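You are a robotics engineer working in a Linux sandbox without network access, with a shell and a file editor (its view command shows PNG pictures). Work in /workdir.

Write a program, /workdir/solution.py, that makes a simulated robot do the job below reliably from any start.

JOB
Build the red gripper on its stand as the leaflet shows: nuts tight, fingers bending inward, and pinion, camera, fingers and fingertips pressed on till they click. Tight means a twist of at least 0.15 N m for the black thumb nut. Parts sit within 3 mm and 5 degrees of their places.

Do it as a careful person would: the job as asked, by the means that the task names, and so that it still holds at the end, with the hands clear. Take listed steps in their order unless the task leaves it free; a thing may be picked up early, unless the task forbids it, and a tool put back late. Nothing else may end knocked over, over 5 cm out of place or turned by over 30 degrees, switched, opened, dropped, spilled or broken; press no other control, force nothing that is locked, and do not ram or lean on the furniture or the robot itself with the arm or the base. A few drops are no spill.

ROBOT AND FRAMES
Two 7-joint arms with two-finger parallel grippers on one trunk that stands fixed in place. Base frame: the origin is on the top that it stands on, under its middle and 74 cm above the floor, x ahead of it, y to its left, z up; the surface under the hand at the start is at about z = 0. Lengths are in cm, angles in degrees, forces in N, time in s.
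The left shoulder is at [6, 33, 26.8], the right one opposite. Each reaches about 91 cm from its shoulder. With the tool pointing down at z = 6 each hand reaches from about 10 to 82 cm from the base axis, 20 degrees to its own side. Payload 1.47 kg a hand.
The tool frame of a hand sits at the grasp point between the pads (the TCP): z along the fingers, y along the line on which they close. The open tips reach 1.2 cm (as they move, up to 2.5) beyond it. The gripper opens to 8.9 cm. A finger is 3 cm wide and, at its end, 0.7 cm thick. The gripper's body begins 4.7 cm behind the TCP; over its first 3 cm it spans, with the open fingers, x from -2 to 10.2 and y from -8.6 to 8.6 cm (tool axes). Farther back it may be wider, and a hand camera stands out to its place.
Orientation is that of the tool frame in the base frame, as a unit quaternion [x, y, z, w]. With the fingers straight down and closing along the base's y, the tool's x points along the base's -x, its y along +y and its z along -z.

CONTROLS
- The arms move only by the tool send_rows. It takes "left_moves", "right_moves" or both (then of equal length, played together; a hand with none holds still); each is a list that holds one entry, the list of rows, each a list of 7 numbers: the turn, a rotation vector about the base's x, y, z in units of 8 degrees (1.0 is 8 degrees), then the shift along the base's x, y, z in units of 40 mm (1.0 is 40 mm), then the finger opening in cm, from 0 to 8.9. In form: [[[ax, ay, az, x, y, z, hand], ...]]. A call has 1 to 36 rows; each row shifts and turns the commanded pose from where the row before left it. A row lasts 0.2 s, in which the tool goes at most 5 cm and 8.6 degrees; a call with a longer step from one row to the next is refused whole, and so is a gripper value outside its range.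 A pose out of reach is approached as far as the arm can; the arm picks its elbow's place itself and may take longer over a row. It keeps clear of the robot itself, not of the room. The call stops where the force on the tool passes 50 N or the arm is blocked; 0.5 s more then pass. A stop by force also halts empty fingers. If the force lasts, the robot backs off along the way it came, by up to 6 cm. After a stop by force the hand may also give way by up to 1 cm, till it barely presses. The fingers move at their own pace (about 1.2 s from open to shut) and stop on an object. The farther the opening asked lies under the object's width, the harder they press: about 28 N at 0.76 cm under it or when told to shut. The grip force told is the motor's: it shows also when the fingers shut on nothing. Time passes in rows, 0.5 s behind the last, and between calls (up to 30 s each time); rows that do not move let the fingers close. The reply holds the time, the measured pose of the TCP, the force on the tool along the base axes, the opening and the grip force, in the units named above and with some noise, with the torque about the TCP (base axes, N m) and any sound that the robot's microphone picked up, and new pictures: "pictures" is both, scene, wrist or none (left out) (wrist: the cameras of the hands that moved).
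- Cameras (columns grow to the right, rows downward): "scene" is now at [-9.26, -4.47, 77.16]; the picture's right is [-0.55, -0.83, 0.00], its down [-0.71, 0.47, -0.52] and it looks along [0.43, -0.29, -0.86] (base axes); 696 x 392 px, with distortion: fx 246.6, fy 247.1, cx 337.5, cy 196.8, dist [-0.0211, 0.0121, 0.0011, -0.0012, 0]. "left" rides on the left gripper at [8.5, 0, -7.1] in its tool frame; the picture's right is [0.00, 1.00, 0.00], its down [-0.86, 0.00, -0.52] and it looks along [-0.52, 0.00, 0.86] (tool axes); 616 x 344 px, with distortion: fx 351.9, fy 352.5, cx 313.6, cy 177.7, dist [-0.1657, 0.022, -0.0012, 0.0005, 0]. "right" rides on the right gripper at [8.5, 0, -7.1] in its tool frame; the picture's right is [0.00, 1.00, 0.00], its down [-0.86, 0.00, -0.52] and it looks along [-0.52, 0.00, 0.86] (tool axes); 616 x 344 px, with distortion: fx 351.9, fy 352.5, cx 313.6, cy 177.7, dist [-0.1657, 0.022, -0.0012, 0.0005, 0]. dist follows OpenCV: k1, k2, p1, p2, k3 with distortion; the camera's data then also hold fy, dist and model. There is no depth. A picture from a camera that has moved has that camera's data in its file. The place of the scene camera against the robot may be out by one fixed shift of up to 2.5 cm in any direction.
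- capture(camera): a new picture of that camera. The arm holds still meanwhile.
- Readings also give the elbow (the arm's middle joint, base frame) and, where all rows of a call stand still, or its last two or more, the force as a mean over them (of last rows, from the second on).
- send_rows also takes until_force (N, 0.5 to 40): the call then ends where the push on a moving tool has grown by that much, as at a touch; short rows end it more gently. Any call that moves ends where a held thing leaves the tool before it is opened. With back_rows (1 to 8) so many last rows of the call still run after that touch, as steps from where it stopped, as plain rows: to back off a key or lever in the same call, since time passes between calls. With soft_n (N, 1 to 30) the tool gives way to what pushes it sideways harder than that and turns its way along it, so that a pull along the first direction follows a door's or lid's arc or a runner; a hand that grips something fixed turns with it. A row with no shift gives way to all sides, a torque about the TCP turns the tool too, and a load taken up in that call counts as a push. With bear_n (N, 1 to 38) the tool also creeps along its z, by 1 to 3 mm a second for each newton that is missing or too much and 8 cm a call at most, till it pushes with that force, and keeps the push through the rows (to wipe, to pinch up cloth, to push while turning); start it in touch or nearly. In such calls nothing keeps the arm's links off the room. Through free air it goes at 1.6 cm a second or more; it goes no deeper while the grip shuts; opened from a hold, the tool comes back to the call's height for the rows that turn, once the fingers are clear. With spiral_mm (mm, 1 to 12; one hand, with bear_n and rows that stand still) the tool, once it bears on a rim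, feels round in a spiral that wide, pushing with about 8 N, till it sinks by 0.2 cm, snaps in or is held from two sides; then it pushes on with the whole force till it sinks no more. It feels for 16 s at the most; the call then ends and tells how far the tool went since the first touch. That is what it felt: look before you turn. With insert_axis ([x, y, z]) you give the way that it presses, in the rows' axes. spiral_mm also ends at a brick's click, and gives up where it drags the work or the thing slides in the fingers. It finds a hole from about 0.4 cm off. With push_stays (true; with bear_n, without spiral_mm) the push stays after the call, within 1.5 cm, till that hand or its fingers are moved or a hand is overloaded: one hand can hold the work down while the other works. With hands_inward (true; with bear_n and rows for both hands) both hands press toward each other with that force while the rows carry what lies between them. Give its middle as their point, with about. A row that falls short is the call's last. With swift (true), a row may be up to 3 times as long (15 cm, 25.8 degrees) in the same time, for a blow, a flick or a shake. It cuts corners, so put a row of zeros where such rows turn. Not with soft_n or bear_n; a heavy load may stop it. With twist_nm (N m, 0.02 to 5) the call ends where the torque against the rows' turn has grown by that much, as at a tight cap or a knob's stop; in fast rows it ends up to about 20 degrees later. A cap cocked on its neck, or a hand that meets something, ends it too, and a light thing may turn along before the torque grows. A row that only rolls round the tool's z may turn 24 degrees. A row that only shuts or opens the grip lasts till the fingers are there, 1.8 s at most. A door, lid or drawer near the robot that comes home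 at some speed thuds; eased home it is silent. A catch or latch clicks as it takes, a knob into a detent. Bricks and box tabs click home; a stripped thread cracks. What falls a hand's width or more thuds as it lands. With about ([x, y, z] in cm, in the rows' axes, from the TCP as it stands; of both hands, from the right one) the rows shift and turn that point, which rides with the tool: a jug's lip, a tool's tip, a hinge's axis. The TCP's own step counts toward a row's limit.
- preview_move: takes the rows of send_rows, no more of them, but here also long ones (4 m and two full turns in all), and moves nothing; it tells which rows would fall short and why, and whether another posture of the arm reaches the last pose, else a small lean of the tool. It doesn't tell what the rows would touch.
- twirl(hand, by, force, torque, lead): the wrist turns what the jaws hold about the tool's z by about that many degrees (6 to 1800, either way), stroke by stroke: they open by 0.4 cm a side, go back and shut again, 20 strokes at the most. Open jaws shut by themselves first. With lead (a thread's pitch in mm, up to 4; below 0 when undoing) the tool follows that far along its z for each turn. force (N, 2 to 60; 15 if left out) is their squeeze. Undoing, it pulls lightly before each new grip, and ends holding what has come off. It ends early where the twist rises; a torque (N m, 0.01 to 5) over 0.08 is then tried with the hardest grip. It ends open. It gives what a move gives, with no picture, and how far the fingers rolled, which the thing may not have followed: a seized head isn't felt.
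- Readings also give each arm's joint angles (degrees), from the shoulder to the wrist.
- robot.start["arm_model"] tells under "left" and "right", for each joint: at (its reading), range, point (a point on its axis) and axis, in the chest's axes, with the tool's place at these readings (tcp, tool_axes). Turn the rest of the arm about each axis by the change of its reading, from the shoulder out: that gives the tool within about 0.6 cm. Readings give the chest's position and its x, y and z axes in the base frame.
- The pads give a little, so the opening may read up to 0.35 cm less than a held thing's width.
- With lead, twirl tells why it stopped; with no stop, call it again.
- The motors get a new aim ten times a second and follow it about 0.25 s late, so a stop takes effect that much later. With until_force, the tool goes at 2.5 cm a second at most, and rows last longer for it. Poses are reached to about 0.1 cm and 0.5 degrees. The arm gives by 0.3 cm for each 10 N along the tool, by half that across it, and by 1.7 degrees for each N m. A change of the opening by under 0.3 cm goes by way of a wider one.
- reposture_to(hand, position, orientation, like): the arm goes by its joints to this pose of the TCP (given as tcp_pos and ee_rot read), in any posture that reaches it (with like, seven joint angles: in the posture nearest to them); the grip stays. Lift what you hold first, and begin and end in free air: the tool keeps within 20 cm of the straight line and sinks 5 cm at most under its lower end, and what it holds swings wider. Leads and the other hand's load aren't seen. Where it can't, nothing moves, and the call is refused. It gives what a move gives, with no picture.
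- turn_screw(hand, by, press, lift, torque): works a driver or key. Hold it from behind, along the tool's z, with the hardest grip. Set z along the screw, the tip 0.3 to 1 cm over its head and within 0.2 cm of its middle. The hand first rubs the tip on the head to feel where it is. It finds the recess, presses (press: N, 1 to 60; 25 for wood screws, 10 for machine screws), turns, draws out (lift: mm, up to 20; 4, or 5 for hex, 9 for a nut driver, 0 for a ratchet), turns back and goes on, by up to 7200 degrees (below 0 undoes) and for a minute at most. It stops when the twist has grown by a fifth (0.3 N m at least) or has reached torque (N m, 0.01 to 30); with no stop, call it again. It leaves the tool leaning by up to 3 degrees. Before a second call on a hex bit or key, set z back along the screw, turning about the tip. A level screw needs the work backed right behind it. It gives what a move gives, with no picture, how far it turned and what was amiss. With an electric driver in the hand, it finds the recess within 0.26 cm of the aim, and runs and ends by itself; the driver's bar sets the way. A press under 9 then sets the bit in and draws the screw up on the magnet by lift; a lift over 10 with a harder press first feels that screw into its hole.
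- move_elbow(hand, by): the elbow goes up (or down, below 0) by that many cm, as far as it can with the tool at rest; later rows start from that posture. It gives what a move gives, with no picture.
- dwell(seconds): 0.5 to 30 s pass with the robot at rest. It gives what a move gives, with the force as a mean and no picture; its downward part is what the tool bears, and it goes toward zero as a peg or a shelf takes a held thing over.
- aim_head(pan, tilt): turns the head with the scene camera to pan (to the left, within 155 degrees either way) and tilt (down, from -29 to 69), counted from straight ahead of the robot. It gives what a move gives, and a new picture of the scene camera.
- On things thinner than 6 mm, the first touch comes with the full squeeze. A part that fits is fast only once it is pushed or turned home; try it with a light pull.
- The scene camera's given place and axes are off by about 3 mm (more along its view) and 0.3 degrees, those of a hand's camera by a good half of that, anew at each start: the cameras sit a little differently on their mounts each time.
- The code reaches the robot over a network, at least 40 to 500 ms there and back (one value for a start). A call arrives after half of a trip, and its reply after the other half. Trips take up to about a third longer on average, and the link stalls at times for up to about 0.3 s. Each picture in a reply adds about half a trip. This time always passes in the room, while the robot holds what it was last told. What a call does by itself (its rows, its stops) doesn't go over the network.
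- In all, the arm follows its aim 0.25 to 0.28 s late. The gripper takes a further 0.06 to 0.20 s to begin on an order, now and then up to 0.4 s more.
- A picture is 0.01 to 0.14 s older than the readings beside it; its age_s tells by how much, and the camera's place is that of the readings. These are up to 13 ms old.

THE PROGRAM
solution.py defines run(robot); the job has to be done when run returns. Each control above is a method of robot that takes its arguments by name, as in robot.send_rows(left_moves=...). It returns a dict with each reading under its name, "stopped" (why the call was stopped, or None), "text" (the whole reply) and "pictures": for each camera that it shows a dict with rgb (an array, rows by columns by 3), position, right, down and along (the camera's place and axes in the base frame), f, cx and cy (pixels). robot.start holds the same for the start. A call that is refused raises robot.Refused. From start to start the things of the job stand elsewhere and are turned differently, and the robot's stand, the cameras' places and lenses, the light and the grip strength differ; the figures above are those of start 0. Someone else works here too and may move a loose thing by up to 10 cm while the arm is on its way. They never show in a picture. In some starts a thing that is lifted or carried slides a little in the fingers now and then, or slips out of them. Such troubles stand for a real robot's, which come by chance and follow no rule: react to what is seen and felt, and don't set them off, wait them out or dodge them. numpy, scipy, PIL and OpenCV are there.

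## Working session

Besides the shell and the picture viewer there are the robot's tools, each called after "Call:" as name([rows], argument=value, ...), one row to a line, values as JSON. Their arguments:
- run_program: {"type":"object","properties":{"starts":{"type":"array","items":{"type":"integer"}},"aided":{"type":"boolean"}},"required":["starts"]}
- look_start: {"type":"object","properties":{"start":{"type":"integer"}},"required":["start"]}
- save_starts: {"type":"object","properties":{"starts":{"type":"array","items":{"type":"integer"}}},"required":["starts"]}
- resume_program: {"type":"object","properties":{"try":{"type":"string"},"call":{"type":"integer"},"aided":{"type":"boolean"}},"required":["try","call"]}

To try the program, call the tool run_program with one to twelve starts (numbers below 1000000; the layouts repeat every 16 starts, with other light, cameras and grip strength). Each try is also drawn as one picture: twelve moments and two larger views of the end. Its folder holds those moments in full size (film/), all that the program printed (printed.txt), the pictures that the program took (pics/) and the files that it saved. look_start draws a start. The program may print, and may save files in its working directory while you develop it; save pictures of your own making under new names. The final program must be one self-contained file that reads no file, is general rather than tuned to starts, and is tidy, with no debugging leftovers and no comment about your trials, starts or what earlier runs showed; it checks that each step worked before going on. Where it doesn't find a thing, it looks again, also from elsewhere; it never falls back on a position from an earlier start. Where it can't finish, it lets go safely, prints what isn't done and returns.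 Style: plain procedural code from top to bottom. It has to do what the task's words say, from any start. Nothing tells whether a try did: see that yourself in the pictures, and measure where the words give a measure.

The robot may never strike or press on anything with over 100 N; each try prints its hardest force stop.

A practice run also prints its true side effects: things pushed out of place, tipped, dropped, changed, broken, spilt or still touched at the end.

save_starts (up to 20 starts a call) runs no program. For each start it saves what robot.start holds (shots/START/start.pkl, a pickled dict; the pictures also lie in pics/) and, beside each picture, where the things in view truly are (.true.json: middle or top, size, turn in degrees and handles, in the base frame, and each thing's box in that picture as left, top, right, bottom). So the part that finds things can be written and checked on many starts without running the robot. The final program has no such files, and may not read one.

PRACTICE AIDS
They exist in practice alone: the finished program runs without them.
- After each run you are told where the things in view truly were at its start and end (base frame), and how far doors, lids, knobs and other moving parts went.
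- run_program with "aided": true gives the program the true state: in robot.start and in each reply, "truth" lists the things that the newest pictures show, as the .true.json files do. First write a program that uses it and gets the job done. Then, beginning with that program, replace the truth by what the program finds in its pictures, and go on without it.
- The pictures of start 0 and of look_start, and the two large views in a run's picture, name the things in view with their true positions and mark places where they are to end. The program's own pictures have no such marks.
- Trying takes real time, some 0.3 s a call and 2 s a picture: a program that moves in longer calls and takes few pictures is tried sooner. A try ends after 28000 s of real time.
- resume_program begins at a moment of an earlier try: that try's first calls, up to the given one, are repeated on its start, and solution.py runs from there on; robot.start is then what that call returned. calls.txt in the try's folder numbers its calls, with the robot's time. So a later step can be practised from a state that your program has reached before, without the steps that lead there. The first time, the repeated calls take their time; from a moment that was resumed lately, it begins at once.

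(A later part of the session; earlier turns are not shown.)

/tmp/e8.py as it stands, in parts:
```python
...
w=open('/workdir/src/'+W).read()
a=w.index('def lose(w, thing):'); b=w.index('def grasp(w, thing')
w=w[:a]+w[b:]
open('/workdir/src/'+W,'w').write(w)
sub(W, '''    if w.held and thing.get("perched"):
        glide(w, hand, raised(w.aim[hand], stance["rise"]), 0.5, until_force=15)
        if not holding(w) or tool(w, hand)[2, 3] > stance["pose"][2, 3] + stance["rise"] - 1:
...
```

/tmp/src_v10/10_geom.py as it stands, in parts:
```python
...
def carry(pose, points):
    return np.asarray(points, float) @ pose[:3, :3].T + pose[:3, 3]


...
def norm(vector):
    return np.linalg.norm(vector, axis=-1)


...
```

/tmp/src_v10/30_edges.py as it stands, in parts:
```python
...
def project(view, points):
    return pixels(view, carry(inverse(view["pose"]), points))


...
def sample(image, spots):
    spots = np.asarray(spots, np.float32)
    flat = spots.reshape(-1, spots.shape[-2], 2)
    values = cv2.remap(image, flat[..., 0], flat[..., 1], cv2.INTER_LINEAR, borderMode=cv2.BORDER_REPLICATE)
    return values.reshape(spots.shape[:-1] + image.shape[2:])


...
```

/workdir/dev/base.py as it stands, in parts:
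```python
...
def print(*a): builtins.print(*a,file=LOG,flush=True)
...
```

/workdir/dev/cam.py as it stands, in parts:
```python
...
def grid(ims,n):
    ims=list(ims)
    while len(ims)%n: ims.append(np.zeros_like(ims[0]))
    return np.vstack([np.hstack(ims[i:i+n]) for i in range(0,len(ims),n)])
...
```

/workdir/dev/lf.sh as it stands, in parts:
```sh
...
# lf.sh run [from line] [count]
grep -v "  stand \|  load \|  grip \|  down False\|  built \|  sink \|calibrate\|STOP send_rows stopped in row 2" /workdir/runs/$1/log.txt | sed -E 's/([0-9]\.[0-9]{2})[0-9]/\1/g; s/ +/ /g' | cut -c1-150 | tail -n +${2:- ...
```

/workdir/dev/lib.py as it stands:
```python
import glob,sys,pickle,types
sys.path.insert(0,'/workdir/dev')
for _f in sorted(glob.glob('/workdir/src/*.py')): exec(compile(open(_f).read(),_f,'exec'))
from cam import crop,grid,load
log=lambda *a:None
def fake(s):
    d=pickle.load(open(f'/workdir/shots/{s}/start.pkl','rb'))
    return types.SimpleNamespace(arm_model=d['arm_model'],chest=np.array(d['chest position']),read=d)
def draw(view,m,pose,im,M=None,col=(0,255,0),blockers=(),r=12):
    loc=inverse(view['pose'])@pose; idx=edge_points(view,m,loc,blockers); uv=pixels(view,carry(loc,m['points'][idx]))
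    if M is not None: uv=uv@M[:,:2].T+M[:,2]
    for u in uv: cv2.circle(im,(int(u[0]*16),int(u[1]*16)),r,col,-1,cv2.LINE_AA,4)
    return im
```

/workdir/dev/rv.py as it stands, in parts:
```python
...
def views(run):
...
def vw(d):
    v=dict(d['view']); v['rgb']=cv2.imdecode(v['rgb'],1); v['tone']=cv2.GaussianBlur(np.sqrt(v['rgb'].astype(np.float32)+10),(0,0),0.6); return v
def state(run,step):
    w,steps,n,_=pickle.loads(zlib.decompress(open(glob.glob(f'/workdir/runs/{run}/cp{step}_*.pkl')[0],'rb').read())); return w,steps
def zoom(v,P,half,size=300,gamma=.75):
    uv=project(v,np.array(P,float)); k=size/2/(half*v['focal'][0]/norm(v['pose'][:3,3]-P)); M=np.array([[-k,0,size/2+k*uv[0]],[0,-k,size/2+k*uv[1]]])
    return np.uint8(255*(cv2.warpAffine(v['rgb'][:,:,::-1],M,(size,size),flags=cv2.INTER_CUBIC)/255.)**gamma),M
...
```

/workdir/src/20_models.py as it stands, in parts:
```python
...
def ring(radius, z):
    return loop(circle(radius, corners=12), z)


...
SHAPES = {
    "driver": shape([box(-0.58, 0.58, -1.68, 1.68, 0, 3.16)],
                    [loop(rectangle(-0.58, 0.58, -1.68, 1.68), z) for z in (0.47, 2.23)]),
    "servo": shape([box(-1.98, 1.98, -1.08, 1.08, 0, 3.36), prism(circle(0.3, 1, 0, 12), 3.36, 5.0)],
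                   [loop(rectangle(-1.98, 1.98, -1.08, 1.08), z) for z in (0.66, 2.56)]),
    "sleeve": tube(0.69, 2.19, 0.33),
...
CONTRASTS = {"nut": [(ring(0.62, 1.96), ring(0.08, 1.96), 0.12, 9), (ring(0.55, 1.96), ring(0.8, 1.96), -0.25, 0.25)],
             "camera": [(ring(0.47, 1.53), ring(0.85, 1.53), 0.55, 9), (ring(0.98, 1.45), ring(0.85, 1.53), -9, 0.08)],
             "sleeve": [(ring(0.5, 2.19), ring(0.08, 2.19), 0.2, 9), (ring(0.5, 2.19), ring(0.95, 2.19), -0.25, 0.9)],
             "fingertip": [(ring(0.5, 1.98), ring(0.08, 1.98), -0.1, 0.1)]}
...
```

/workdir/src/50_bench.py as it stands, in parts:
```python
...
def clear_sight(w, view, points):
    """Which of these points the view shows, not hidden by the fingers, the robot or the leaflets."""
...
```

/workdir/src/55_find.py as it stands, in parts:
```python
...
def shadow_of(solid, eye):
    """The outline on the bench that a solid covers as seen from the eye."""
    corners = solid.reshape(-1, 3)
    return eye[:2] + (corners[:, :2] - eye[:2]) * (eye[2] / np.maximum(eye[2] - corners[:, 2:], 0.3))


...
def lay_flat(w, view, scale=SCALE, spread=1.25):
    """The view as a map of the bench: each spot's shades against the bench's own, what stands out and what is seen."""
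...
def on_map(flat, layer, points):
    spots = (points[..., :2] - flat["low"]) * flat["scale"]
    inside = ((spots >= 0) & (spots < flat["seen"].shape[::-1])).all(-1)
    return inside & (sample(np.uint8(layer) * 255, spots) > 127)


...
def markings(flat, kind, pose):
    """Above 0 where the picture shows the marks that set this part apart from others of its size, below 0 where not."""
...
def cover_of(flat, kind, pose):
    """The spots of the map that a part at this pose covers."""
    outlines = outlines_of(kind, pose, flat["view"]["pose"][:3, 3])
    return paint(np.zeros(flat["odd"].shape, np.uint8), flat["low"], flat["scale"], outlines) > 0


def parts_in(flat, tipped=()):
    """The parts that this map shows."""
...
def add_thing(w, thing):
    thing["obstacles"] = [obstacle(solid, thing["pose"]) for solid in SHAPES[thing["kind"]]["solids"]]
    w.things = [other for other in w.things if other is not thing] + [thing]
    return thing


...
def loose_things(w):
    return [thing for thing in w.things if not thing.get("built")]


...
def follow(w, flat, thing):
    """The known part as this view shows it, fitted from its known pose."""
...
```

```bash
cd /workdir && cat dev/rv.py; python3 dev/rv.py 031_start212:203,206,219,278,280,282,284,295,297
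```

```text
exec(open('/workdir/dev/lib.py').read())
import zlib,time
np.set_printoptions(precision=3,suppress=True,linewidth=200)
def views(run):
    out={}
    for name in glob.glob(f'/workdir/runs/{run}/views*.pkl'):
        f=open(name,'rb')
        while True:
            try: d=pickle.load(f)
            except Exception: break
            out[d['n']]=d
    return out
def vw(d):
    v=dict(d['view']); v['rgb']=cv2.imdecode(v['rgb'],1); v['tone']=cv2.GaussianBlur(np.sqrt(v['rgb'].astype(np.float32)+10),(0,0),0.6); return v
def state(run,step):
    w,steps,n,_=pickle.loads(zlib.decompress(open(glob.glob(f'/workdir/runs/{run}/cp{step}_*.pkl')[0],'rb').read())); return w,steps
def zoom(v,P,half,size=300,gamma=.75):
    uv=project(v,np.array(P,float)); k=size/2/(half*v['focal'][0]/norm(v['pose'][:3,3]-P)); M=np.array([[-k,0,size/2+k*uv[0]],[0,-k,size/2+k*uv[1]]])
    return np.uint8(255*(cv2.warpAffine(v['rgb'][:,:,::-1],M,(size,size),flags=cv2.INTER_CUBIC)/255.)**gamma),M
def show(run,ns,cols=2,over=True):
    V=views(run); ims=[]
    for n in ns:
        d=V[n]; v=vw(d); im=v['rgb'][:,:,::-1].copy()
        if over:
            for k,p,b in d['things']:
                if not b: draw(v,SHAPES[k],p,im,r=6)
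        im=im[::-1,::-1].copy(); cv2.putText(im,f'{run} #{n}',(3,14),0,.5,(0,0,255),1); ims.append(im)
    return ims
if __name__=='__main__' and sys.argv[0].endswith('rv.py'):
    ims=[]
    for a in sys.argv[1:]:
        r,ns=a.split(':'); ims+=show(r,map(int,ns.split(',')))
    cv2.imwrite('/workdir/v/a.png',grid(ims,2))Traceback (most recent call last):
  File "/workdir/dev/rv.py", line 32, in <module>
    r,ns=a.split(':'); ims+=show(r,map(int,ns.split(',')))
                            ~~~~^^^^^^^^^^^^^^^^^^^^^^^^^^
  File "/workdir/dev/rv.py", line 23, in show
    d=V[n]; v=vw(d); im=v['rgb'][:,:,::-1].copy()
      ~^^^
KeyError: 278
```

View /workdir/v/a.png

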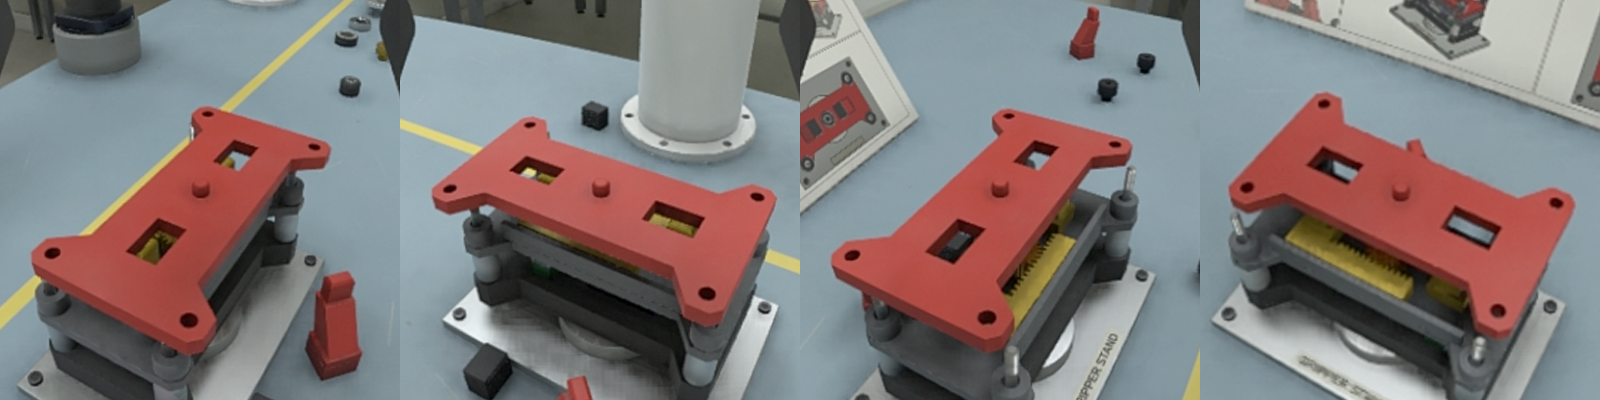

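```bash
cd /workdir && python3 - <<'EOF'
exec(open('/workdir/dev/rv.py').read().split("if __name__")[0])
V=views('031_start212'); print([n for n in sorted(V) if 190<n<300])
EOF
python3 dev/rv.py 031_start212:203,206,219,284,295,297
```

```text
[191, 199, 201, 203, 206, 209, 211, 213, 215, 217, 219, 221, 225, 227, 229, 232, 234, 236, 238, 242, 244, 246, 248, 250, 252, 254, 256, 258, 260, 262, 264, 266, 268, 270, 272, 274, 276, 279, 281, 284, 287, 289, 291, 293, 295, 297, 299]
```

View /workdir/v/a.png

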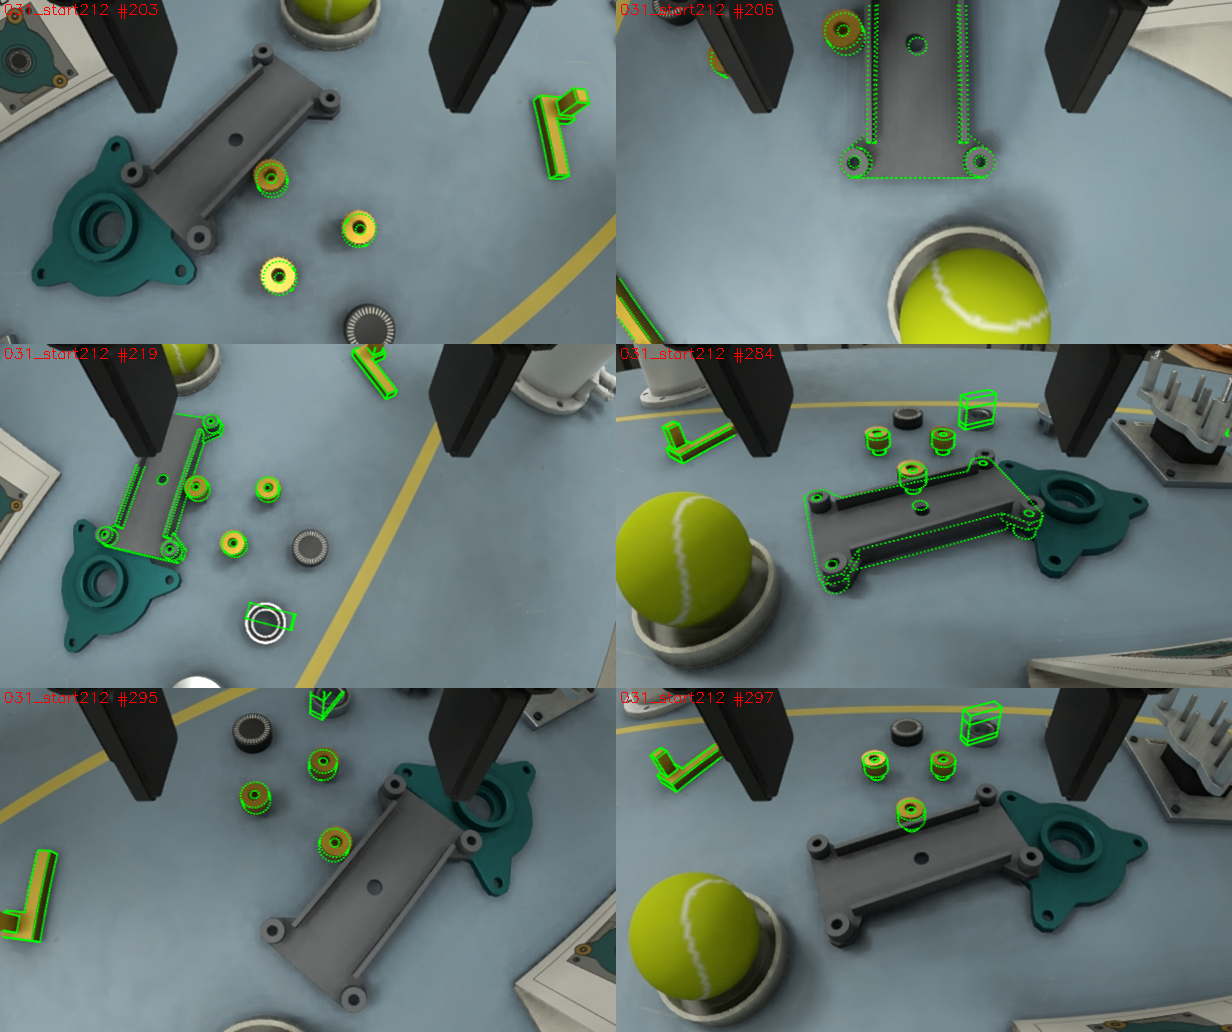

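```bash
cd /workdir && python3 dev/rv.py 031_start218:110,178,181,184,235,238
```

```text
(no output)
```

View /workdir/v/a.png

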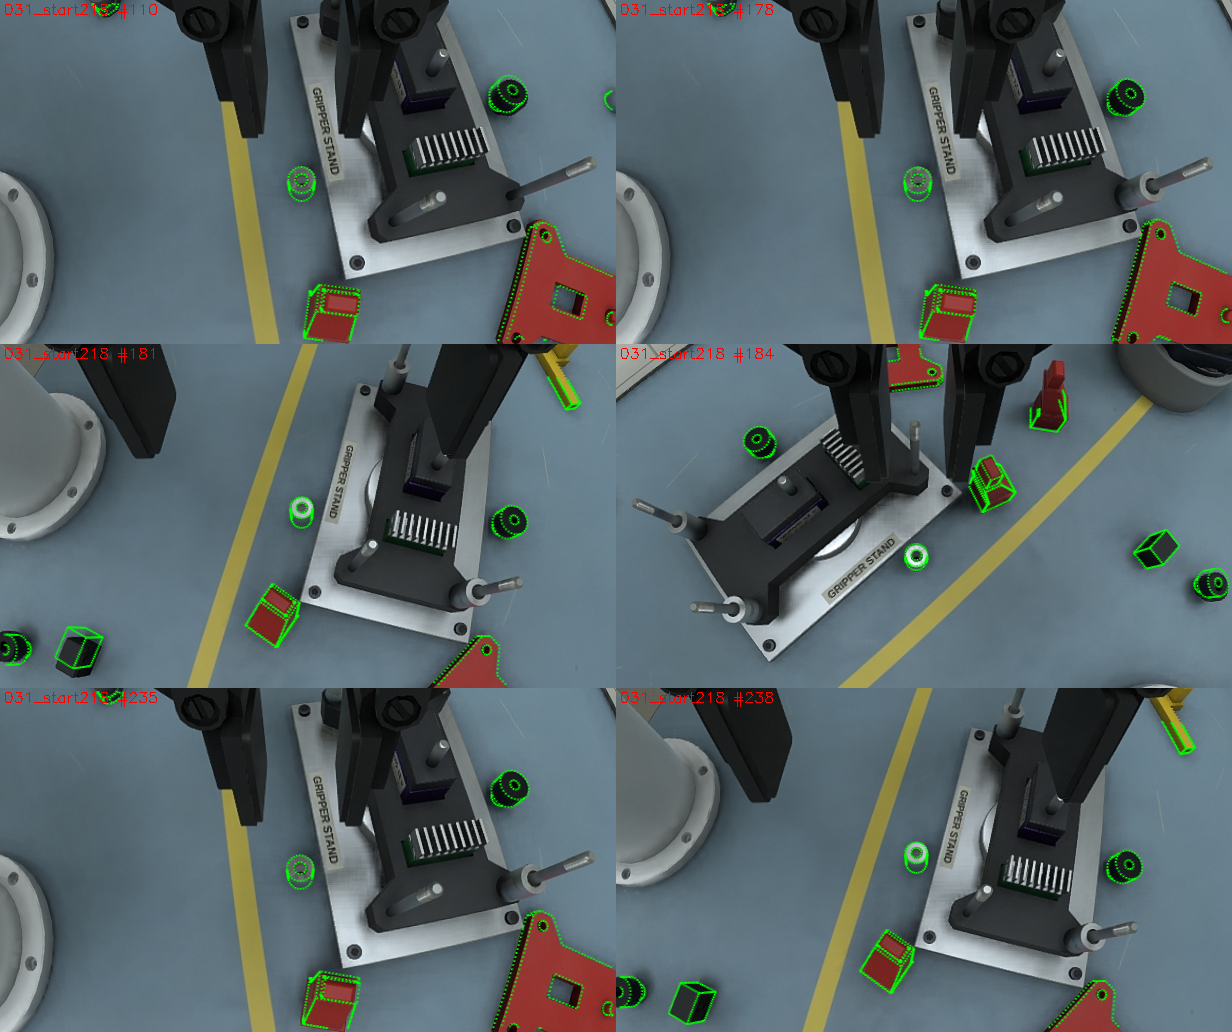

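```bash
cd /workdir && cat dev/lib.py | head -30; cat > dev/t75.py <<'EOF'
exec(open('/workdir/dev/rv.py').read().split("if __name__")[0])
run=sys.argv[1]; V=views(run); w,steps=state(run,int(sys.argv[2])); kind=sys.argv[3]
for n in map(int,sys.argv[4].split(',')):
    d=V[n]; v=vw(d); w.things=[]
    for k,p,b in d['things']:
        t=add_thing(w,dict(kind=k,pose=p,score=1.2,merit=1.5,sharpness=12,scores={},**({'built':True} if b else {})))
        if k=='stand': w.stand=t
    flat=lay_flat(w,v)
    for t in loose_things(w):
        if t['kind']!=kind: continue
        cover,corners=cover_of(flat,kind,t['pose']),carry(t['pose'],SHAPES[kind]['corners'])
        if not cover.any(): continue
        p=follow(w,flat,t)
        print(n,t['pose'][:2,3],'sight',clear_sight(w,v,corners).mean(),'odd',flat['odd'][cover].mean().round(2),'bare',flat['bare'][cover].mean().round(2),'dist',norm(t['pose'][:3,3]-v['pose'][:3,3]).round(1),{a:np.round(b,2) for a,b in p.items() if a in('support','score','sharpness')},p['pose'][:2,3])
    print('   ',[(p['kind'],p['pose'][:2,3],round(p['score'],2)) for p in parts_in(flat)])
EOF
python3 dev/t75.py 031_start218 3 sleeve 110,178,181,184,235,238
```

```text
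import glob,sys,pickle,types
sys.path.insert(0,'/workdir/dev')
for _f in sorted(glob.glob('/workdir/src/*.py')): exec(compile(open(_f).read(),_f,'exec'))
from cam import crop,grid,load
log=lambda *a:None
def fake(s):
    d=pickle.load(open(f'/workdir/shots/{s}/start.pkl','rb'))
    return types.SimpleNamespace(arm_model=d['arm_model'],chest=np.array(d['chest position']),read=d)
def draw(view,m,pose,im,M=None,col=(0,255,0),blockers=(),r=12):
    loc=inverse(view['pose'])@pose; idx=edge_points(view,m,loc,blockers); uv=pixels(view,carry(loc,m['points'][idx]))
    if M is not None: uv=uv@M[:,:2].T+M[:,2]
    for u in uv: cv2.circle(im,(int(u[0]*16),int(u[1]*16)),r,col,-1,cv2.LINE_AA,4)
    return im
110 [40.664  3.127] sight 0.0 odd 0.02 bare 0.2 dist 32.5 {'support': np.float64(0.45), 'score': np.float64(0.62), 'sharpness': np.float64(10.81)} [40.688  3.138]
110 [22.141 18.767] sight 1.0 odd 0.73 bare 0.27 dist 20.4 {'support': np.float64(0.56), 'score': np.float64(0.79), 'sharpness': np.float64(17.29)} [22.161 18.746]
    [('nut', array([33.989, 11.086]), np.float64(1.25)), ('finger', array([17.232, 13.736]), np.float64(1.0))]
178 [22.141 18.767] sight 1.0 odd 0.69 bare 0.31 dist 20.4 {'support': np.float64(0.54), 'score': np.float64(0.77), 'sharpness': np.float64(17.27)} [22.189 18.783]
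    [('nut', array([34.034, 11.081]), np.float64(1.26)), ('finger', array([17.331, 13.792]), np.float64(0.85))]
181 [22.141 18.767] sight 1.0 odd 0.64 bare 0.36 dist 23.9 {'support': np.float64(0.64), 'score': np.float64(0.99), 'sharpness': np.float64(14.71)} [22.183 18.743]
    [('nut', array([33.991, 11.075]), np.float64(1.25)), ('finger', array([17.235, 13.71 ]), np.float64(1.15)), ('fingertip', array([ 5.105, 17.541]), np.float64(1.22)), ('sleeve', array([22.192, 18.735]), np.float64(1.17))]
184 [22.192 18.735] sight 1.0 odd 0.78 bare 0.17 dist 24.0 {'support': np.float64(0.78), 'score': np.float64(0.97), 'sharpness': np.float64(14.69)} [22.161 18.802]
    [('nut', array([33.999, 11.128]), np.float64(1.27)), ('finger', array([17.229, 13.785]), np.float64(1.05)), ('fingertip', array([ 5.155, 17.579]), np.float64(1.21)), ('nut', array([ 0.605, 20.306]), np.float64(1.26))]
235 [22.146 18.786] sight 1.0 odd 0.69 bare 0.31 dist 20.4 {'support': np.float64(0.64), 'score': np.float64(0.84), 'sharpness': np.float64(17.23)} [22.158 18.758]
    [('nut', array([33.986, 11.085]), np.float64(1.24)), ('finger', array([17.231, 13.763]), np.float64(1.03))]
238 [22.146 18.786] sight 1.0 odd 0.65 bare 0.35 dist 23.9 {'support': np.float64(0.62), 'score': np.float64(0.97), 'sharpness': np.float64(14.71)} [22.18  18.768]
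    [('nut', array([33.997, 11.099]), np.float64(1.26)), ('finger', array([17.23 , 13.739]), np.float64(1.14)), ('fingertip', array([ 5.098, 17.567]), np.float64(1.2)), ('sleeve', array([22.184, 18.766]), np.float64(1.14))]
```

```bash
cd /workdir && for s in 208 209 210 211 213 214 215 216 217 219; do echo -n "$s grip $(grep '  grip ' runs/031_start$s/log.txt | head -3 | awk '{printf "%s ", $5}') : "; grep "  twirl\|STEP 1[2-5]" runs/031_start$s/log.txt | sed -E 's/.*STEP.*/|/; s/.*twirl \[ *[-0-9.]+ +[-0-9.]+ +([0-9.]+) *\] \(\(fingers rolled: ([0-9]+)\.0 strokes: ([0-9]+)( stopped)?.*/\2\/\3@\1\4/' | sed 's/ stopped/*/' | tr '\n' ' '; echo; done; grep "^\(36[7-9]\|37[01]\|40[89]\|41[0-5]\) " runs/031_start213/texts.txt | sed -E 's/right_[a-z_ ]*: [^|]*\|//g' | cut -c1-520
```

```text
208 grip 28.100 27.800 28.500  : 1180/7@11.821 1006/8@11.561* | 1040/7@11.92 1080/7@11.58 364/5@11.27* | 1210/7@11.8 958/8@11.46* | 1030/7@11.89 900/6@11.76 234/4@11.74* | 
209 grip 28.100 28.300 27.600  : 1160/7@11.76 900/6@11.47 109/3@11.38* | 1040/7@11.82 900/6@11.61 234/4@11.49* | 1210/7@11.96 950/6@11.71 27/2@11.66* | 1040/7@11.862 900/6@11.772 233/4@11.642* | 
210 grip 28.000 27.500 28.300  : 1080/7@11.988 1060/7@11.688 212/7@11.578* | 940/6@12.031 890/6@11.821 327/4@11.691* | 1140/7@11.981 900/6@11.811 109/3@11.781* | 1180/7@11.941 1004/8@11.691* | 
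211 grip 27.900 27.800 27.900  : 1150/7@11.899 900/6@11.719 134/3@11.689* | 1050/7@11.977 900/6@11.797 208/4@11.717* | 1180/7@11.848 900/6@11.628 110/3@11.568* | 1030/7@12.619 1080/7@12.259 86/3@12.329* | 
213 grip 28.200 27.600 28.100  : 1140/7@11.917 900/6@11.777 134/3@11.737* | 1170/7@12.444 1006/8@12.154* | 1090/7@11.982 1060/7@11.582 599/6@11.472 443/9@11.182 419/8@11.032* | 1170/7@11.859 890/6@11.659 300/8@11.519 700/10@11.079 520/11@10.969 971/7@10.889 409/8@10.859 496/9@10.879 | 
214 grip 28.300 27.400 27.700  : 1140/7@11.781 1030/8@11.401* | 1080/7@11.891 900/6@11.721 183/4@11.671* | 1200/7@11.881 970/8@11.641* | 990/7@11.892 890/6@11.612 311/4@11.602* | 
215 grip 23.800 23.800 24.400  : 1130/7@11.968 900/6@11.708 134/3@11.678* | 1030/7@12.146 900/6@11.886 387/5@11.776* | 1200/7@11.808 900/6@11.418 86/4@11.348* | 1000/7@12.138 1080/7@11.808 110/3@11.728* | 
216 grip 24.200 24.100 23.600  : 1160/7@11.967 900/6@11.777 110/4@11.657* | 1050/7@11.887 1070/7@11.587 48/2@11.577* | 1190/7@11.906 890/6@11.646 650/6@11.386 232/4@11.366* | 990/7@11.856 1080/7@11.516 349/7@11.346 539/10@11.176 764/7@10.956* | 
217 grip 28.000 28.000 28.700  : 1150/7@11.808 900/6@11.648 133/4@11.588* | 1070/7@11.928 900/6@11.758 499/7@11.568* | 1110/7@11.898 960/6@11.608 720/8@11.228 461/7@10.968 338/8@10.888 445/10@10.868 469/9@10.918 371/11@10.958* | 1060/7@11.758 900/6@11.498 207/5@11.258* | 
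219 grip 27.600 27.900 28.100  : 1190/7@11.86 900/6@11.7 85/3@11.65* | 950/6@11.938 890/6@11.788 310/5@11.838* | 1090/7@11.96 900/6@11.7 363/5@11.58* | 1040/7@11.78 900/6@11.43 232/4@11.32* | 
367 twirl {'hand': 'right', 'by': 1800, 'force': 15, 'torque': 0.22, 'lead': 0.8} time: 1038.5 | left_tcp_pos: [-2.08, 78.43, 35.96] | left_ee_rot: [0.643, 0.765, 0.0, 0.0] | left_wrist_force: [-0.9, -0.2, 0.1] | left_mean force: [-0.01, -0.09, 0.17] | left_torque: [-0.02, 0.03, -0.02] | left_gripper_width: 2.95 | left_grasp_force: 0.0 | left_joint angles: [-94.6, -3.0, -5.3, 98.7, -0.2, 84.4, 0.1] | left_elbow: [5.28, 36.68, 56.21] |          chest position: [0.0, 0.01, 26.79] | chest axes: [[1.0, 0.0, 0.0], [0.0,
368 twirl {'hand': 'right', 'by': 1800, 'force': 15, 'torque': 0.22, 'lead': 0.8} time: 1108.5 | left_tcp_pos: [-2.08, 78.43, 35.96] | left_ee_rot: [0.643, 0.765, 0.0, 0.0] | left_wrist_force: [0.1, -0.7, 0.7] | left_mean force: [-0.17, 0.07, 0.0] | left_torque: [-0.03, 0.01, -0.04] | left_gripper_width: 2.95 | left_grasp_force: 0.1 | left_joint angles: [-94.5, -3.0, -5.4, 98.7, -0.2, 84.4, 0.1] | left_elbow: [5.28, 36.68, 56.21] |          chest position: [0.0, 0.01, 26.79] | chest axes: [[1.0, 0.0, 0.0], [0.0, 1.
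369 twirl {'hand': 'right', 'by': 1800, 'force': 15, 'torque': 0.22, 'lead': 0.8} time: 1172.9 | left_tcp_pos: [-2.08, 78.43, 35.96] | left_ee_rot: [0.643, 0.765, 0.0, 0.0] | left_wrist_force: [0.9, 0.1, -0.1] | left_mean force: [0.04, 0.02, 0.08] | left_torque: [0.01, 0.0, 0.0] | left_gripper_width: 2.95 | left_grasp_force: 0.1 | left_joint angles: [-94.4, -3.0, -5.5, 98.7, -0.3, 84.4, 0.1] | left_elbow: [5.28, 36.68, 56.21] |          chest position: [0.0, 0.01, 26.79] | chest axes: [[1.0, 0.0, 0.0], [0.0, 1.0, 0
370 twirl {'hand': 'right', 'by': 1800, 'force': 15, 'torque': 0.22, 'lead': 0.8} time: 1236.2 | left_tcp_pos: [-2.08, 78.43, 35.96] | left_ee_rot: [0.643, 0.765, 0.0, 0.0] | left_wrist_force: [0.1, -0.9, -0.6] | left_mean force: [-0.02, -0.15, -0.03] | left_torque: [-0.02, 0.0, -0.04] | left_gripper_width: 2.95 | left_grasp_force: 0.1 | left_joint angles: [-94.3, -3.0, -5.6, 98.7, -0.3, 84.4, 0.1] | left_elbow: [5.28, 36.68, 56.21] |          chest position: [0.0, 0.01, 26.79] | chest axes: [[1.0, 0.0, 0.0], [0.0,
371 twirl {'hand': 'right', 'by': 1800, 'force': 15, 'torque': 0.22, 'lead': 0.8} time: 1300.4 | left_tcp_pos: [-2.08, 78.43, 35.96] | left_ee_rot: [0.643, 0.765, 0.0, 0.0] | left_wrist_force: [0.6, -0.8, -1.2] | left_mean force: [-0.2, -0.03, 0.11] | left_torque: [0.0, 0.03, -0.02] | left_gripper_width: 2.95 | left_grasp_force: 0.2 | left_joint angles: [-94.3, -3.0, -5.6, 98.7, -0.3, 84.4, 0.1] | left_elbow: [5.28, 36.68, 56.21] |          chest position: [0.0, 0.01, 26.79] | chest axes: [[1.0, 0.0, 0.0], [0.0, 1.
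408 twirl {'hand': 'right', 'by': 1800, 'force': 15, 'torque': 0.22, 'lead': 0.8} time: 1425.8 | left_tcp_pos: [-2.08, 78.43, 35.96] | left_ee_rot: [0.643, 0.765, 0.0, 0.0] | left_wrist_force: [0.7, -0.7, 0.7] | left_mean force: [0.05, 0.01, -0.01] | left_torque: [0.02, 0.02, 0.03] | left_gripper_width: 2.95 | left_grasp_force: 0.0 | left_joint angles: [-94.2, -3.0, -5.7, 98.7, -0.3, 84.4, 0.1] | left_elbow: [5.28, 36.68, 56.21] |          chest position: [0.0, 0.01, 26.79] | chest axes: [[1.0, 0.0, 0.0], [0.0, 1.0
409 twirl {'hand': 'right', 'by': 1800, 'force': 15, 'torque': 0.22, 'lead': 0.8} time: 1485.5 | left_tcp_pos: [-2.08, 78.43, 35.96] | left_ee_rot: [0.643, 0.765, 0.0, 0.0] | left_wrist_force: [-0.4, -0.4, 0.1] | left_mean force: [0.09, -0.16, 0.0] | left_torque: [-0.03, 0.0, 0.01] | left_gripper_width: 2.95 | left_grasp_force: 0.0 | left_joint angles: [-94.1, -3.0, -5.8, 98.7, -0.3, 84.4, 0.1] | left_elbow: [5.28, 36.68, 56.21] |          chest position: [0.0, 0.01, 26.79] | chest axes: [[1.0, 0.0, 0.0], [0.0, 1.0
410 twirl {'hand': 'right', 'by': 1800, 'force': 15, 'torque': 0.22, 'lead': 0.8} time: 1553.2 | left_tcp_pos: [-2.08, 78.43, 35.96] | left_ee_rot: [0.643, 0.765, 0.0, 0.0] | left_wrist_force: [-0.6, -0.1, 0.3] | left_mean force: [-0.28, 0.25, -0.11] | left_torque: [-0.02, -0.02, 0.0] | left_gripper_width: 2.95 | left_grasp_force: 0.0 | left_joint angles: [-94.0, -3.0, -5.9, 98.7, -0.3, 84.4, 0.1] | left_elbow: [5.28, 36.68, 56.21] |          chest position: [0.0, 0.01, 26.79] | chest axes: [[1.0, 0.0, 0.0], [0.0, 
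411 twirl {'hand': 'right', 'by': 1800, 'force': 15, 'torque': 0.22, 'lead': 0.8} time: 1637.0 | left_tcp_pos: [-2.08, 78.42, 35.96] | left_ee_rot: [0.643, 0.765, 0.0, 0.0] | left_wrist_force: [-0.6, -0.5, 0.5] | left_mean force: [0.22, 0.14, -0.13] | left_torque: [0.0, 0.01, 0.02] | left_gripper_width: 2.95 | left_grasp_force: 0.1 | left_joint angles: [-94.0, -3.0, -5.9, 98.7, -0.3, 84.4, 0.1] | left_elbow: [5.28, 36.68, 56.21] |          chest position: [0.0, 0.01, 26.79] | chest axes: [[1.0, 0.0, 0.0], [0.0, 1.0
412 twirl {'hand': 'right', 'by': 1800, 'force': 15, 'torque': 0.22, 'lead': 0.8} time: 1723.2 | left_tcp_pos: [-2.08, 78.43, 35.96] | left_ee_rot: [0.643, 0.765, 0.0, 0.0] | left_wrist_force: [0.3, 0.0, 0.2] | left_mean force: [-0.18, 0.1, -0.26] | left_torque: [-0.01, -0.04, -0.01] | left_gripper_width: 2.95 | left_grasp_force: 0.1 | left_joint angles: [-93.9, -3.0, -6.0, 98.7, -0.3, 84.4, 0.1] | left_elbow: [5.28, 36.68, 56.21] |          chest position: [0.0, 0.01, 26.79] | chest axes: [[1.0, 0.0, 0.0], [0.0, 1
413 twirl {'hand': 'right', 'by': 1800, 'force': 15, 'torque': 0.22, 'lead': 0.8} time: 1789.1 | left_tcp_pos: [-2.08, 78.43, 35.96] | left_ee_rot: [0.643, 0.765, 0.0, 0.0] | left_wrist_force: [0.7, 0.2, -0.6] | left_mean force: [0.02, 0.09, 0.01] | left_torque: [-0.02, 0.01, 0.01] | left_gripper_width: 2.95 | left_grasp_force: 0.1 | left_joint angles: [-93.9, -3.0, -6.0, 98.7, -0.3, 84.4, 0.1] | left_elbow: [5.28, 36.68, 56.21] |          chest position: [0.0, 0.01, 26.79] | chest axes: [[1.0, 0.0, 0.0], [0.0, 1.0
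414 twirl {'hand': 'right', 'by': 1800, 'force': 15, 'torque': 0.22, 'lead': 0.8} time: 1854.0 | left_tcp_pos: [-2.08, 78.43, 35.96] | left_ee_rot: [0.643, 0.765, 0.0, 0.0] | left_wrist_force: [1.0, -0.8, 0.8] | left_mean force: [0.04, 0.0, -0.26] | left_torque: [0.0, -0.01, 0.02] | left_gripper_width: 2.95 | left_grasp_force: 0.0 | left_joint angles: [-93.8, -3.0, -6.0, 98.7, -0.3, 84.4, 0.1] | left_elbow: [5.28, 36.68, 56.21] |          chest position: [0.0, 0.01, 26.79] | chest axes: [[1.0, 0.0, 0.0], [0.0, 1.0,
415 twirl {'hand': 'right', 'by': 1800, 'force': 15, 'torque': 0.22, 'lead': 0.8} time: 1929.3 | left_tcp_pos: [-2.08, 78.43, 35.96] | left_ee_rot: [0.643, 0.765, 0.0, 0.0] | left_wrist_force: [0.2, -1.3, -0.9] | left_mean force: [0.16, 0.09, -0.12] | left_torque: [0.0, 0.02, 0.04] | left_gripper_width: 2.95 | left_grasp_force: 0.0 | left_joint angles: [-93.8, -3.0, -6.1, 98.7, -0.3, 84.4, 0.1] | left_elbow: [5.28, 36.68, 56.21] |          chest position: [0.0, 0.01, 26.79] | chest axes: [[1.0, 0.0, 0.0], [0.0, 1.0
```

```bash
cd /workdir && cat >> dev/t75.py <<'EOF'
    if kind=='sleeve':
      for t in loose_things(w):
        if t['kind']==kind and norm(t['pose'][:3,3]-v['pose'][:3,3])<26:
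            pose=follow(w,flat,t)['pose']; light=lambda pts: sample(v['light'],project(v,carry(pose,pts)))
            print('     marks',markings(flat,kind,pose),[np.median(light(a))-np.median(light(b)) for a,b,_,_ in CONTRASTS[kind]], on_map(flat,flat['tints']['grey'],shadow_of(carry(pose,ring(.5,2.19)),v['pose'][:3,3])).mean())
            ims.append(zoom(v,pose[:3,3]+[0,0,1.1],2.5)[0])
cv2.imwrite('/workdir/v/a.png',grid(ims,6))
EOF
sed -i 's/^for n in map/ims=[]\nfor n in map/' dev/t75.py; python3 dev/t75.py 031_start218 3 sleeve 110,178,181,184,235,238 | grep marks; grep -h -B1 "seen ()" runs/02[23]_*/log.txt runs/031_*/log.txt -H | grep "fetch\|calibrate" | cut -c1-110 | sed 's/runs.//; s/.log.txt//'
```

```text
     marks -0.4094513 [np.float32(0.09763718), np.float32(0.3290453)] 1.0
     marks -0.38068467 [np.float32(0.104828835), np.float32(0.34032345)] 1.0
     marks 0.0 [np.float32(0.7949619), np.float32(0.8213191)] 1.0
     marks -0.52208567 [np.float32(1.3621731), np.float32(1.0305214)] 1.0
     marks -0.4898575 [np.float32(0.07753563), np.float32(0.29368925)] 1.0
     marks 0.0 [np.float32(0.82793856), np.float32(0.85145235)] 1.0
022_start16-1035 #318 fetch nut right [ 10.353 -42.198] 0.000 1.130 (0 0 -30 0 0) [-65 -22   0 17
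022_start17-519 #265 fetch nut right [12.431 23.475] 0.000 1.243 (0 0 -15 0 0) [ 79  34   0 104  
022_start21-332 #142 fetch sleeve left [21.952 26.065] 0.000 1.185 (0 0 -15 0 0) [ 19 -23   0 175
022_start22-132 #70 calibrate left 3 [-0.184  0.024 -0.409  0.079 -0.019  0.032  0.012 -0.109  0.
022_start22-146 #78 fetch servo left [ 15.466 -25.363] 0.000 0.970 (0 180 -15 0 0) [76 38  0 94 1
022_start22-163 #86 fetch servo right [ 15.471 -25.382] 0.000 0.964 (0 180 -30 0 0) [ 21 -23   0 
022_start24-205 #107 fetch sleeve right [41.046  9.968] 0.000 1.240 (0 0 0 0 0) [ 51  32   0 108 
022_start27-608 #286 fetch slider left [23.941 49.89 ] 0.000 1.141 (0 180 0 0 0) [-43 -18   0 174
022_start30-434 #218 fetch slider left [17.166 45.081] 0.000 1.211 (0 0 15 0 0) [ 28  -6 -35 167 
022_start31-330 #147 fetch sleeve left [61.124 43.109] 0.000 1.055 (0 0 0 0 0) [-10  33   0 107  
023_start26-237 #122 fetch sleeve left [40.43   2.853] 0.000 1.122 (0 0 0 0 0) [ 41  18   0 131  
023_start26-242 #125 fetch sleeve left [25.171 38.314] 0.000 1.101 (0 0 15 -0.900 0) [ 61 -15 -35
023_start26-351 #177 fetch sleeve left [52. 40.] 0.000 1.300 (0 0 0 0 0) [  -9   19    0  130    
023_start26-354 #180 fetch sleeve left [52. 40.] 0.000 1.000 (0 0 -15 0.900 0) [ -3  21   0 126 -
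023_start29-1505 #424 fetch fingertip right [ 51.797 -51.547] 0.000 1.242 (0 0 -15 0 0) [-24  31 
023_start29-1543 #444 fetch fingertip right [24.35 26.77] 0.000 1.079 (1 0 0 0 0) [ 73  44   0  8
023_start29-1548 #447 fetch fingertip right [24.482 19.78 ] 0.000 0.948 (0 0 0 0 0) [ 71  33   0 
023_start29-1562 #453 fetch fingertip right [24.559 19.785] 0.000 0.808 (0 0 0 0 0) [  71   33   
023_start29-1576 #459 fetch fingertip right [24.573 19.792] 0.000 0.806 (1 0 15 0 0) [ 70  27   0
023_start29-1591 #465 fetch fingertip right [24.55 19.77] 0.000 0.803 (1 0 15 0 0) [ 73  42   0  
023_start29-1613 #471 fetch fingertip left [24.546 19.776] 0.000 0.817 (1 0 15 0 0) [ 42 -12   0 
023_start29-1638 #481 fetch fingertip left [24.425 19.872] 0.000 0.823 (0 0 -15 0 0) [ 31 -11   0
023_start29-1654 #487 fetch fingertip right [24.401 19.839] 0.000 0.823 (0 0 -15 0 0) [ 75  32   
023_start29-1713 #510 fetch fingertip left [24.509 19.984] 0.000 0.804 (0 0 0 0 0) [ 67 -25 -45 1
023_start29-1751 #524 fetch fingertip left [24.542 19.438] 0.000 0.854 (0 0 15 0 0) [  29  -20   
023_start29-1804 #543 fetch fingertip left [24.041 19.817] 0.000 0.875 (0 0 -15 0 0) [ 42 -12   0
023_start29-1821 #549 fetch fingertip right [24.14 20.09] 0.000 0.820 (1 0 0 0 0) [ 71  33   0 10
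023_start29-1916 #584 fetch fingertip right [24.542 19.472] 0.000 0.902 (0 0 -15 0 0) [  70   27 
023_start29-2004 #616 fetch fingertip left [24.561 19.433] 0.000 0.898 (0 0 -15 0 0) [ 31 -11   0
023_start29-2017 #622 fetch fingertip left [24.304 19.736] 0.000 0.804 (1 0 -30 -0.900 0.700) [ 1
023_start29-2068 #640 fetch fingertip left [24.593 18.686] 90.000 0.886 (1 0 -30 0.900 0.700) [ -
023_start29-2096 #650 fetch fingertip left [24.475 18.683] 90.000 0.805 (1 0 -30 0.900 0.700) [ -
023_start29-2123 #661 fetch fingertip left [24.433 18.694] 90.000 0.813 (1 0 -30 0.900 0.700) [ -
023_start29-2150 #672 fetch fingertip left [24.389 18.746] 90.000 0.835 (1 180 -30 0 0) [ 50  -1 
023_start29-2174 #682 fetch fingertip left [24.856 19.858] 0.000 0.909 (1 0 30 0 0) [  22    0   
023_start29-2219 #700 fetch fingertip left [24.43  18.669] 90.000 0.885 (1 0 -30 0.900 0.700) [ -
023_start29-2257 #716 fetch fingertip left [23.723 19.557] 0.000 0.859 (0 0 -36 0.450 0) [ 29   8
023_start29-2294 #730 fetch fingertip right [24.163 20.48 ] 0.000 0.861 (1 0 15 0 0) [  66   36  
023_start29-2432 #780 fetch fingertip right [24.694 19.382] 0.000 0.862 (0 0 -15 0 0) [  70   27 
023_start29-2468 #794 fetch fingertip left [24.617 20.555] 0.000 0.866 (0 0 0 0 0) [ 65 -25 -45 1
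023_start29-2488 #803 fetch fingertip right [24.151 19.72 ] 0.000 0.867 (0 0 -15 0 0) [ 69  29   
023_start29-2621 #850 fetch fingertip left [25.02  19.986] 0.000 0.884 (0 0 0 0 0) [  2 -24  45 1
023_start29-2878 #944 fetch fingertip right [24.15  19.804] 0.000 0.847 (0 0 30 0 0) [  71   26  
023_start34-120 #59 fetch driver left [58. 40.] 0.000 1.300 (0 0 0 0 0) [ -8  26   0 116   0  39 
023_start37-289 #136 fetch sleeve left [35.157 27.762] 0.000 1.096 (0 0 0 0 0) [ 10  -6   0 164  
023_start38-321 #160 fetch sleeve right [ 52.058 -58.016] 0.000 1.204 (0 0 -15 0 0) [-31  35   0 
031_start212-382 #203 fetch deck left [33.939 66.339] 0.000 0.947 (2 0 30 0 0) [ -54   22    0  1
031_start212-429 #219 fetch deck left [34.011 66.297] 0.000 0.843 (2 0 30 0 0) [ -54   22    0  1
031_start212-476 #236 fetch deck left [33.892 66.356] 0.000 0.808 (2 0 30 0 0) [ -54   22    0  1
031_start213-1965 #434 fetch camera left [39.136 39.492] 0.000 1.359 (0 0 0 0 0) [-11   1   0 156
031_start214-285 #134 fetch sleeve right [ 42.855 -18.152] 0.000 1.187 (0 0 0 0 0) [ 22   9   0 1
031_start214-362 #176 fetch sleeve right [ 6.993 -3.322] 0.000 1.134 (0 0 -30 0 0) [ 73  -3   0 1
031_start214-407 #196 calibrate left 3 [ 0.074  0.026 -0.116 -0.16   0.066  0.023  0.099  0.058 -
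031_start214-414 #200 fetch sleeve left [39.484 74.699] 0.000 1.118 (0 0 -15 0 0) [-47  33   0 10
031_start214-420 #202 fetch sleeve left [39.515 70.28 ] 0.000 1.096 (0 0 15 0 0) [-50  21   0 129
031_start214-426 #205 fetch sleeve left [39.513 61.479] 0.000 1.006 (0 0 -15 0 0) [-41  23   0 12
031_start214-433 #208 fetch sleeve left [39.554 79.14 ] 0.000 1.003 (0 0 -15 0 0) [-57  43   0  8
031_start214-440 #211 fetch sleeve left [39.518 65.89 ] 0.000 0.896 (0 0 15 0 0.700) [-45  14   0
031_start214-447 #215 fetch sleeve left [39.479 57.066] 0.000 0.825 (0 0 15 0 0.700) [-33   6   0
031_start214-454 #218 fetch sleeve left [39.484 74.699] 0.000 0.818 (0 0 -15 0 0) [-47  33   0 10
031_start218-196 #100 fetch sleeve left [22.141 18.767] 0.000 1.214 (0 0 15 0 0.700) [  32  -22  
031_start218-293 #149 calibrate right 3 [-0.008 -0.05  -0.441  0.123 -0.015 -0.007  0.07   0.131 
031_start218-326 #166 fetch sleeve left [22.141 18.767] 0.000 0.914 (0 0 15 0 0.700) [  32  -22  
031_start218-361 #181 fetch sleeve left [22.192 18.735] 0.000 0.968 (0 0 15 0 0.700) [ 48 -17   0
031_start218-539 #232 fetch sleeve left [22.146 18.786] 0.000 0.828 (0 0 15 0 0.700) [  32  -22  
031_start218-770 #292 fetch sleeve right [22.154 18.744] 0.000 0.863 (0 0 0 0 0.700) [ 73  29   0
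031_start219-268 #127 fetch sleeve left [23.445 29.628] 0.000 1.262 (0 0 -15 0 0) [  8 -21   0 17
```

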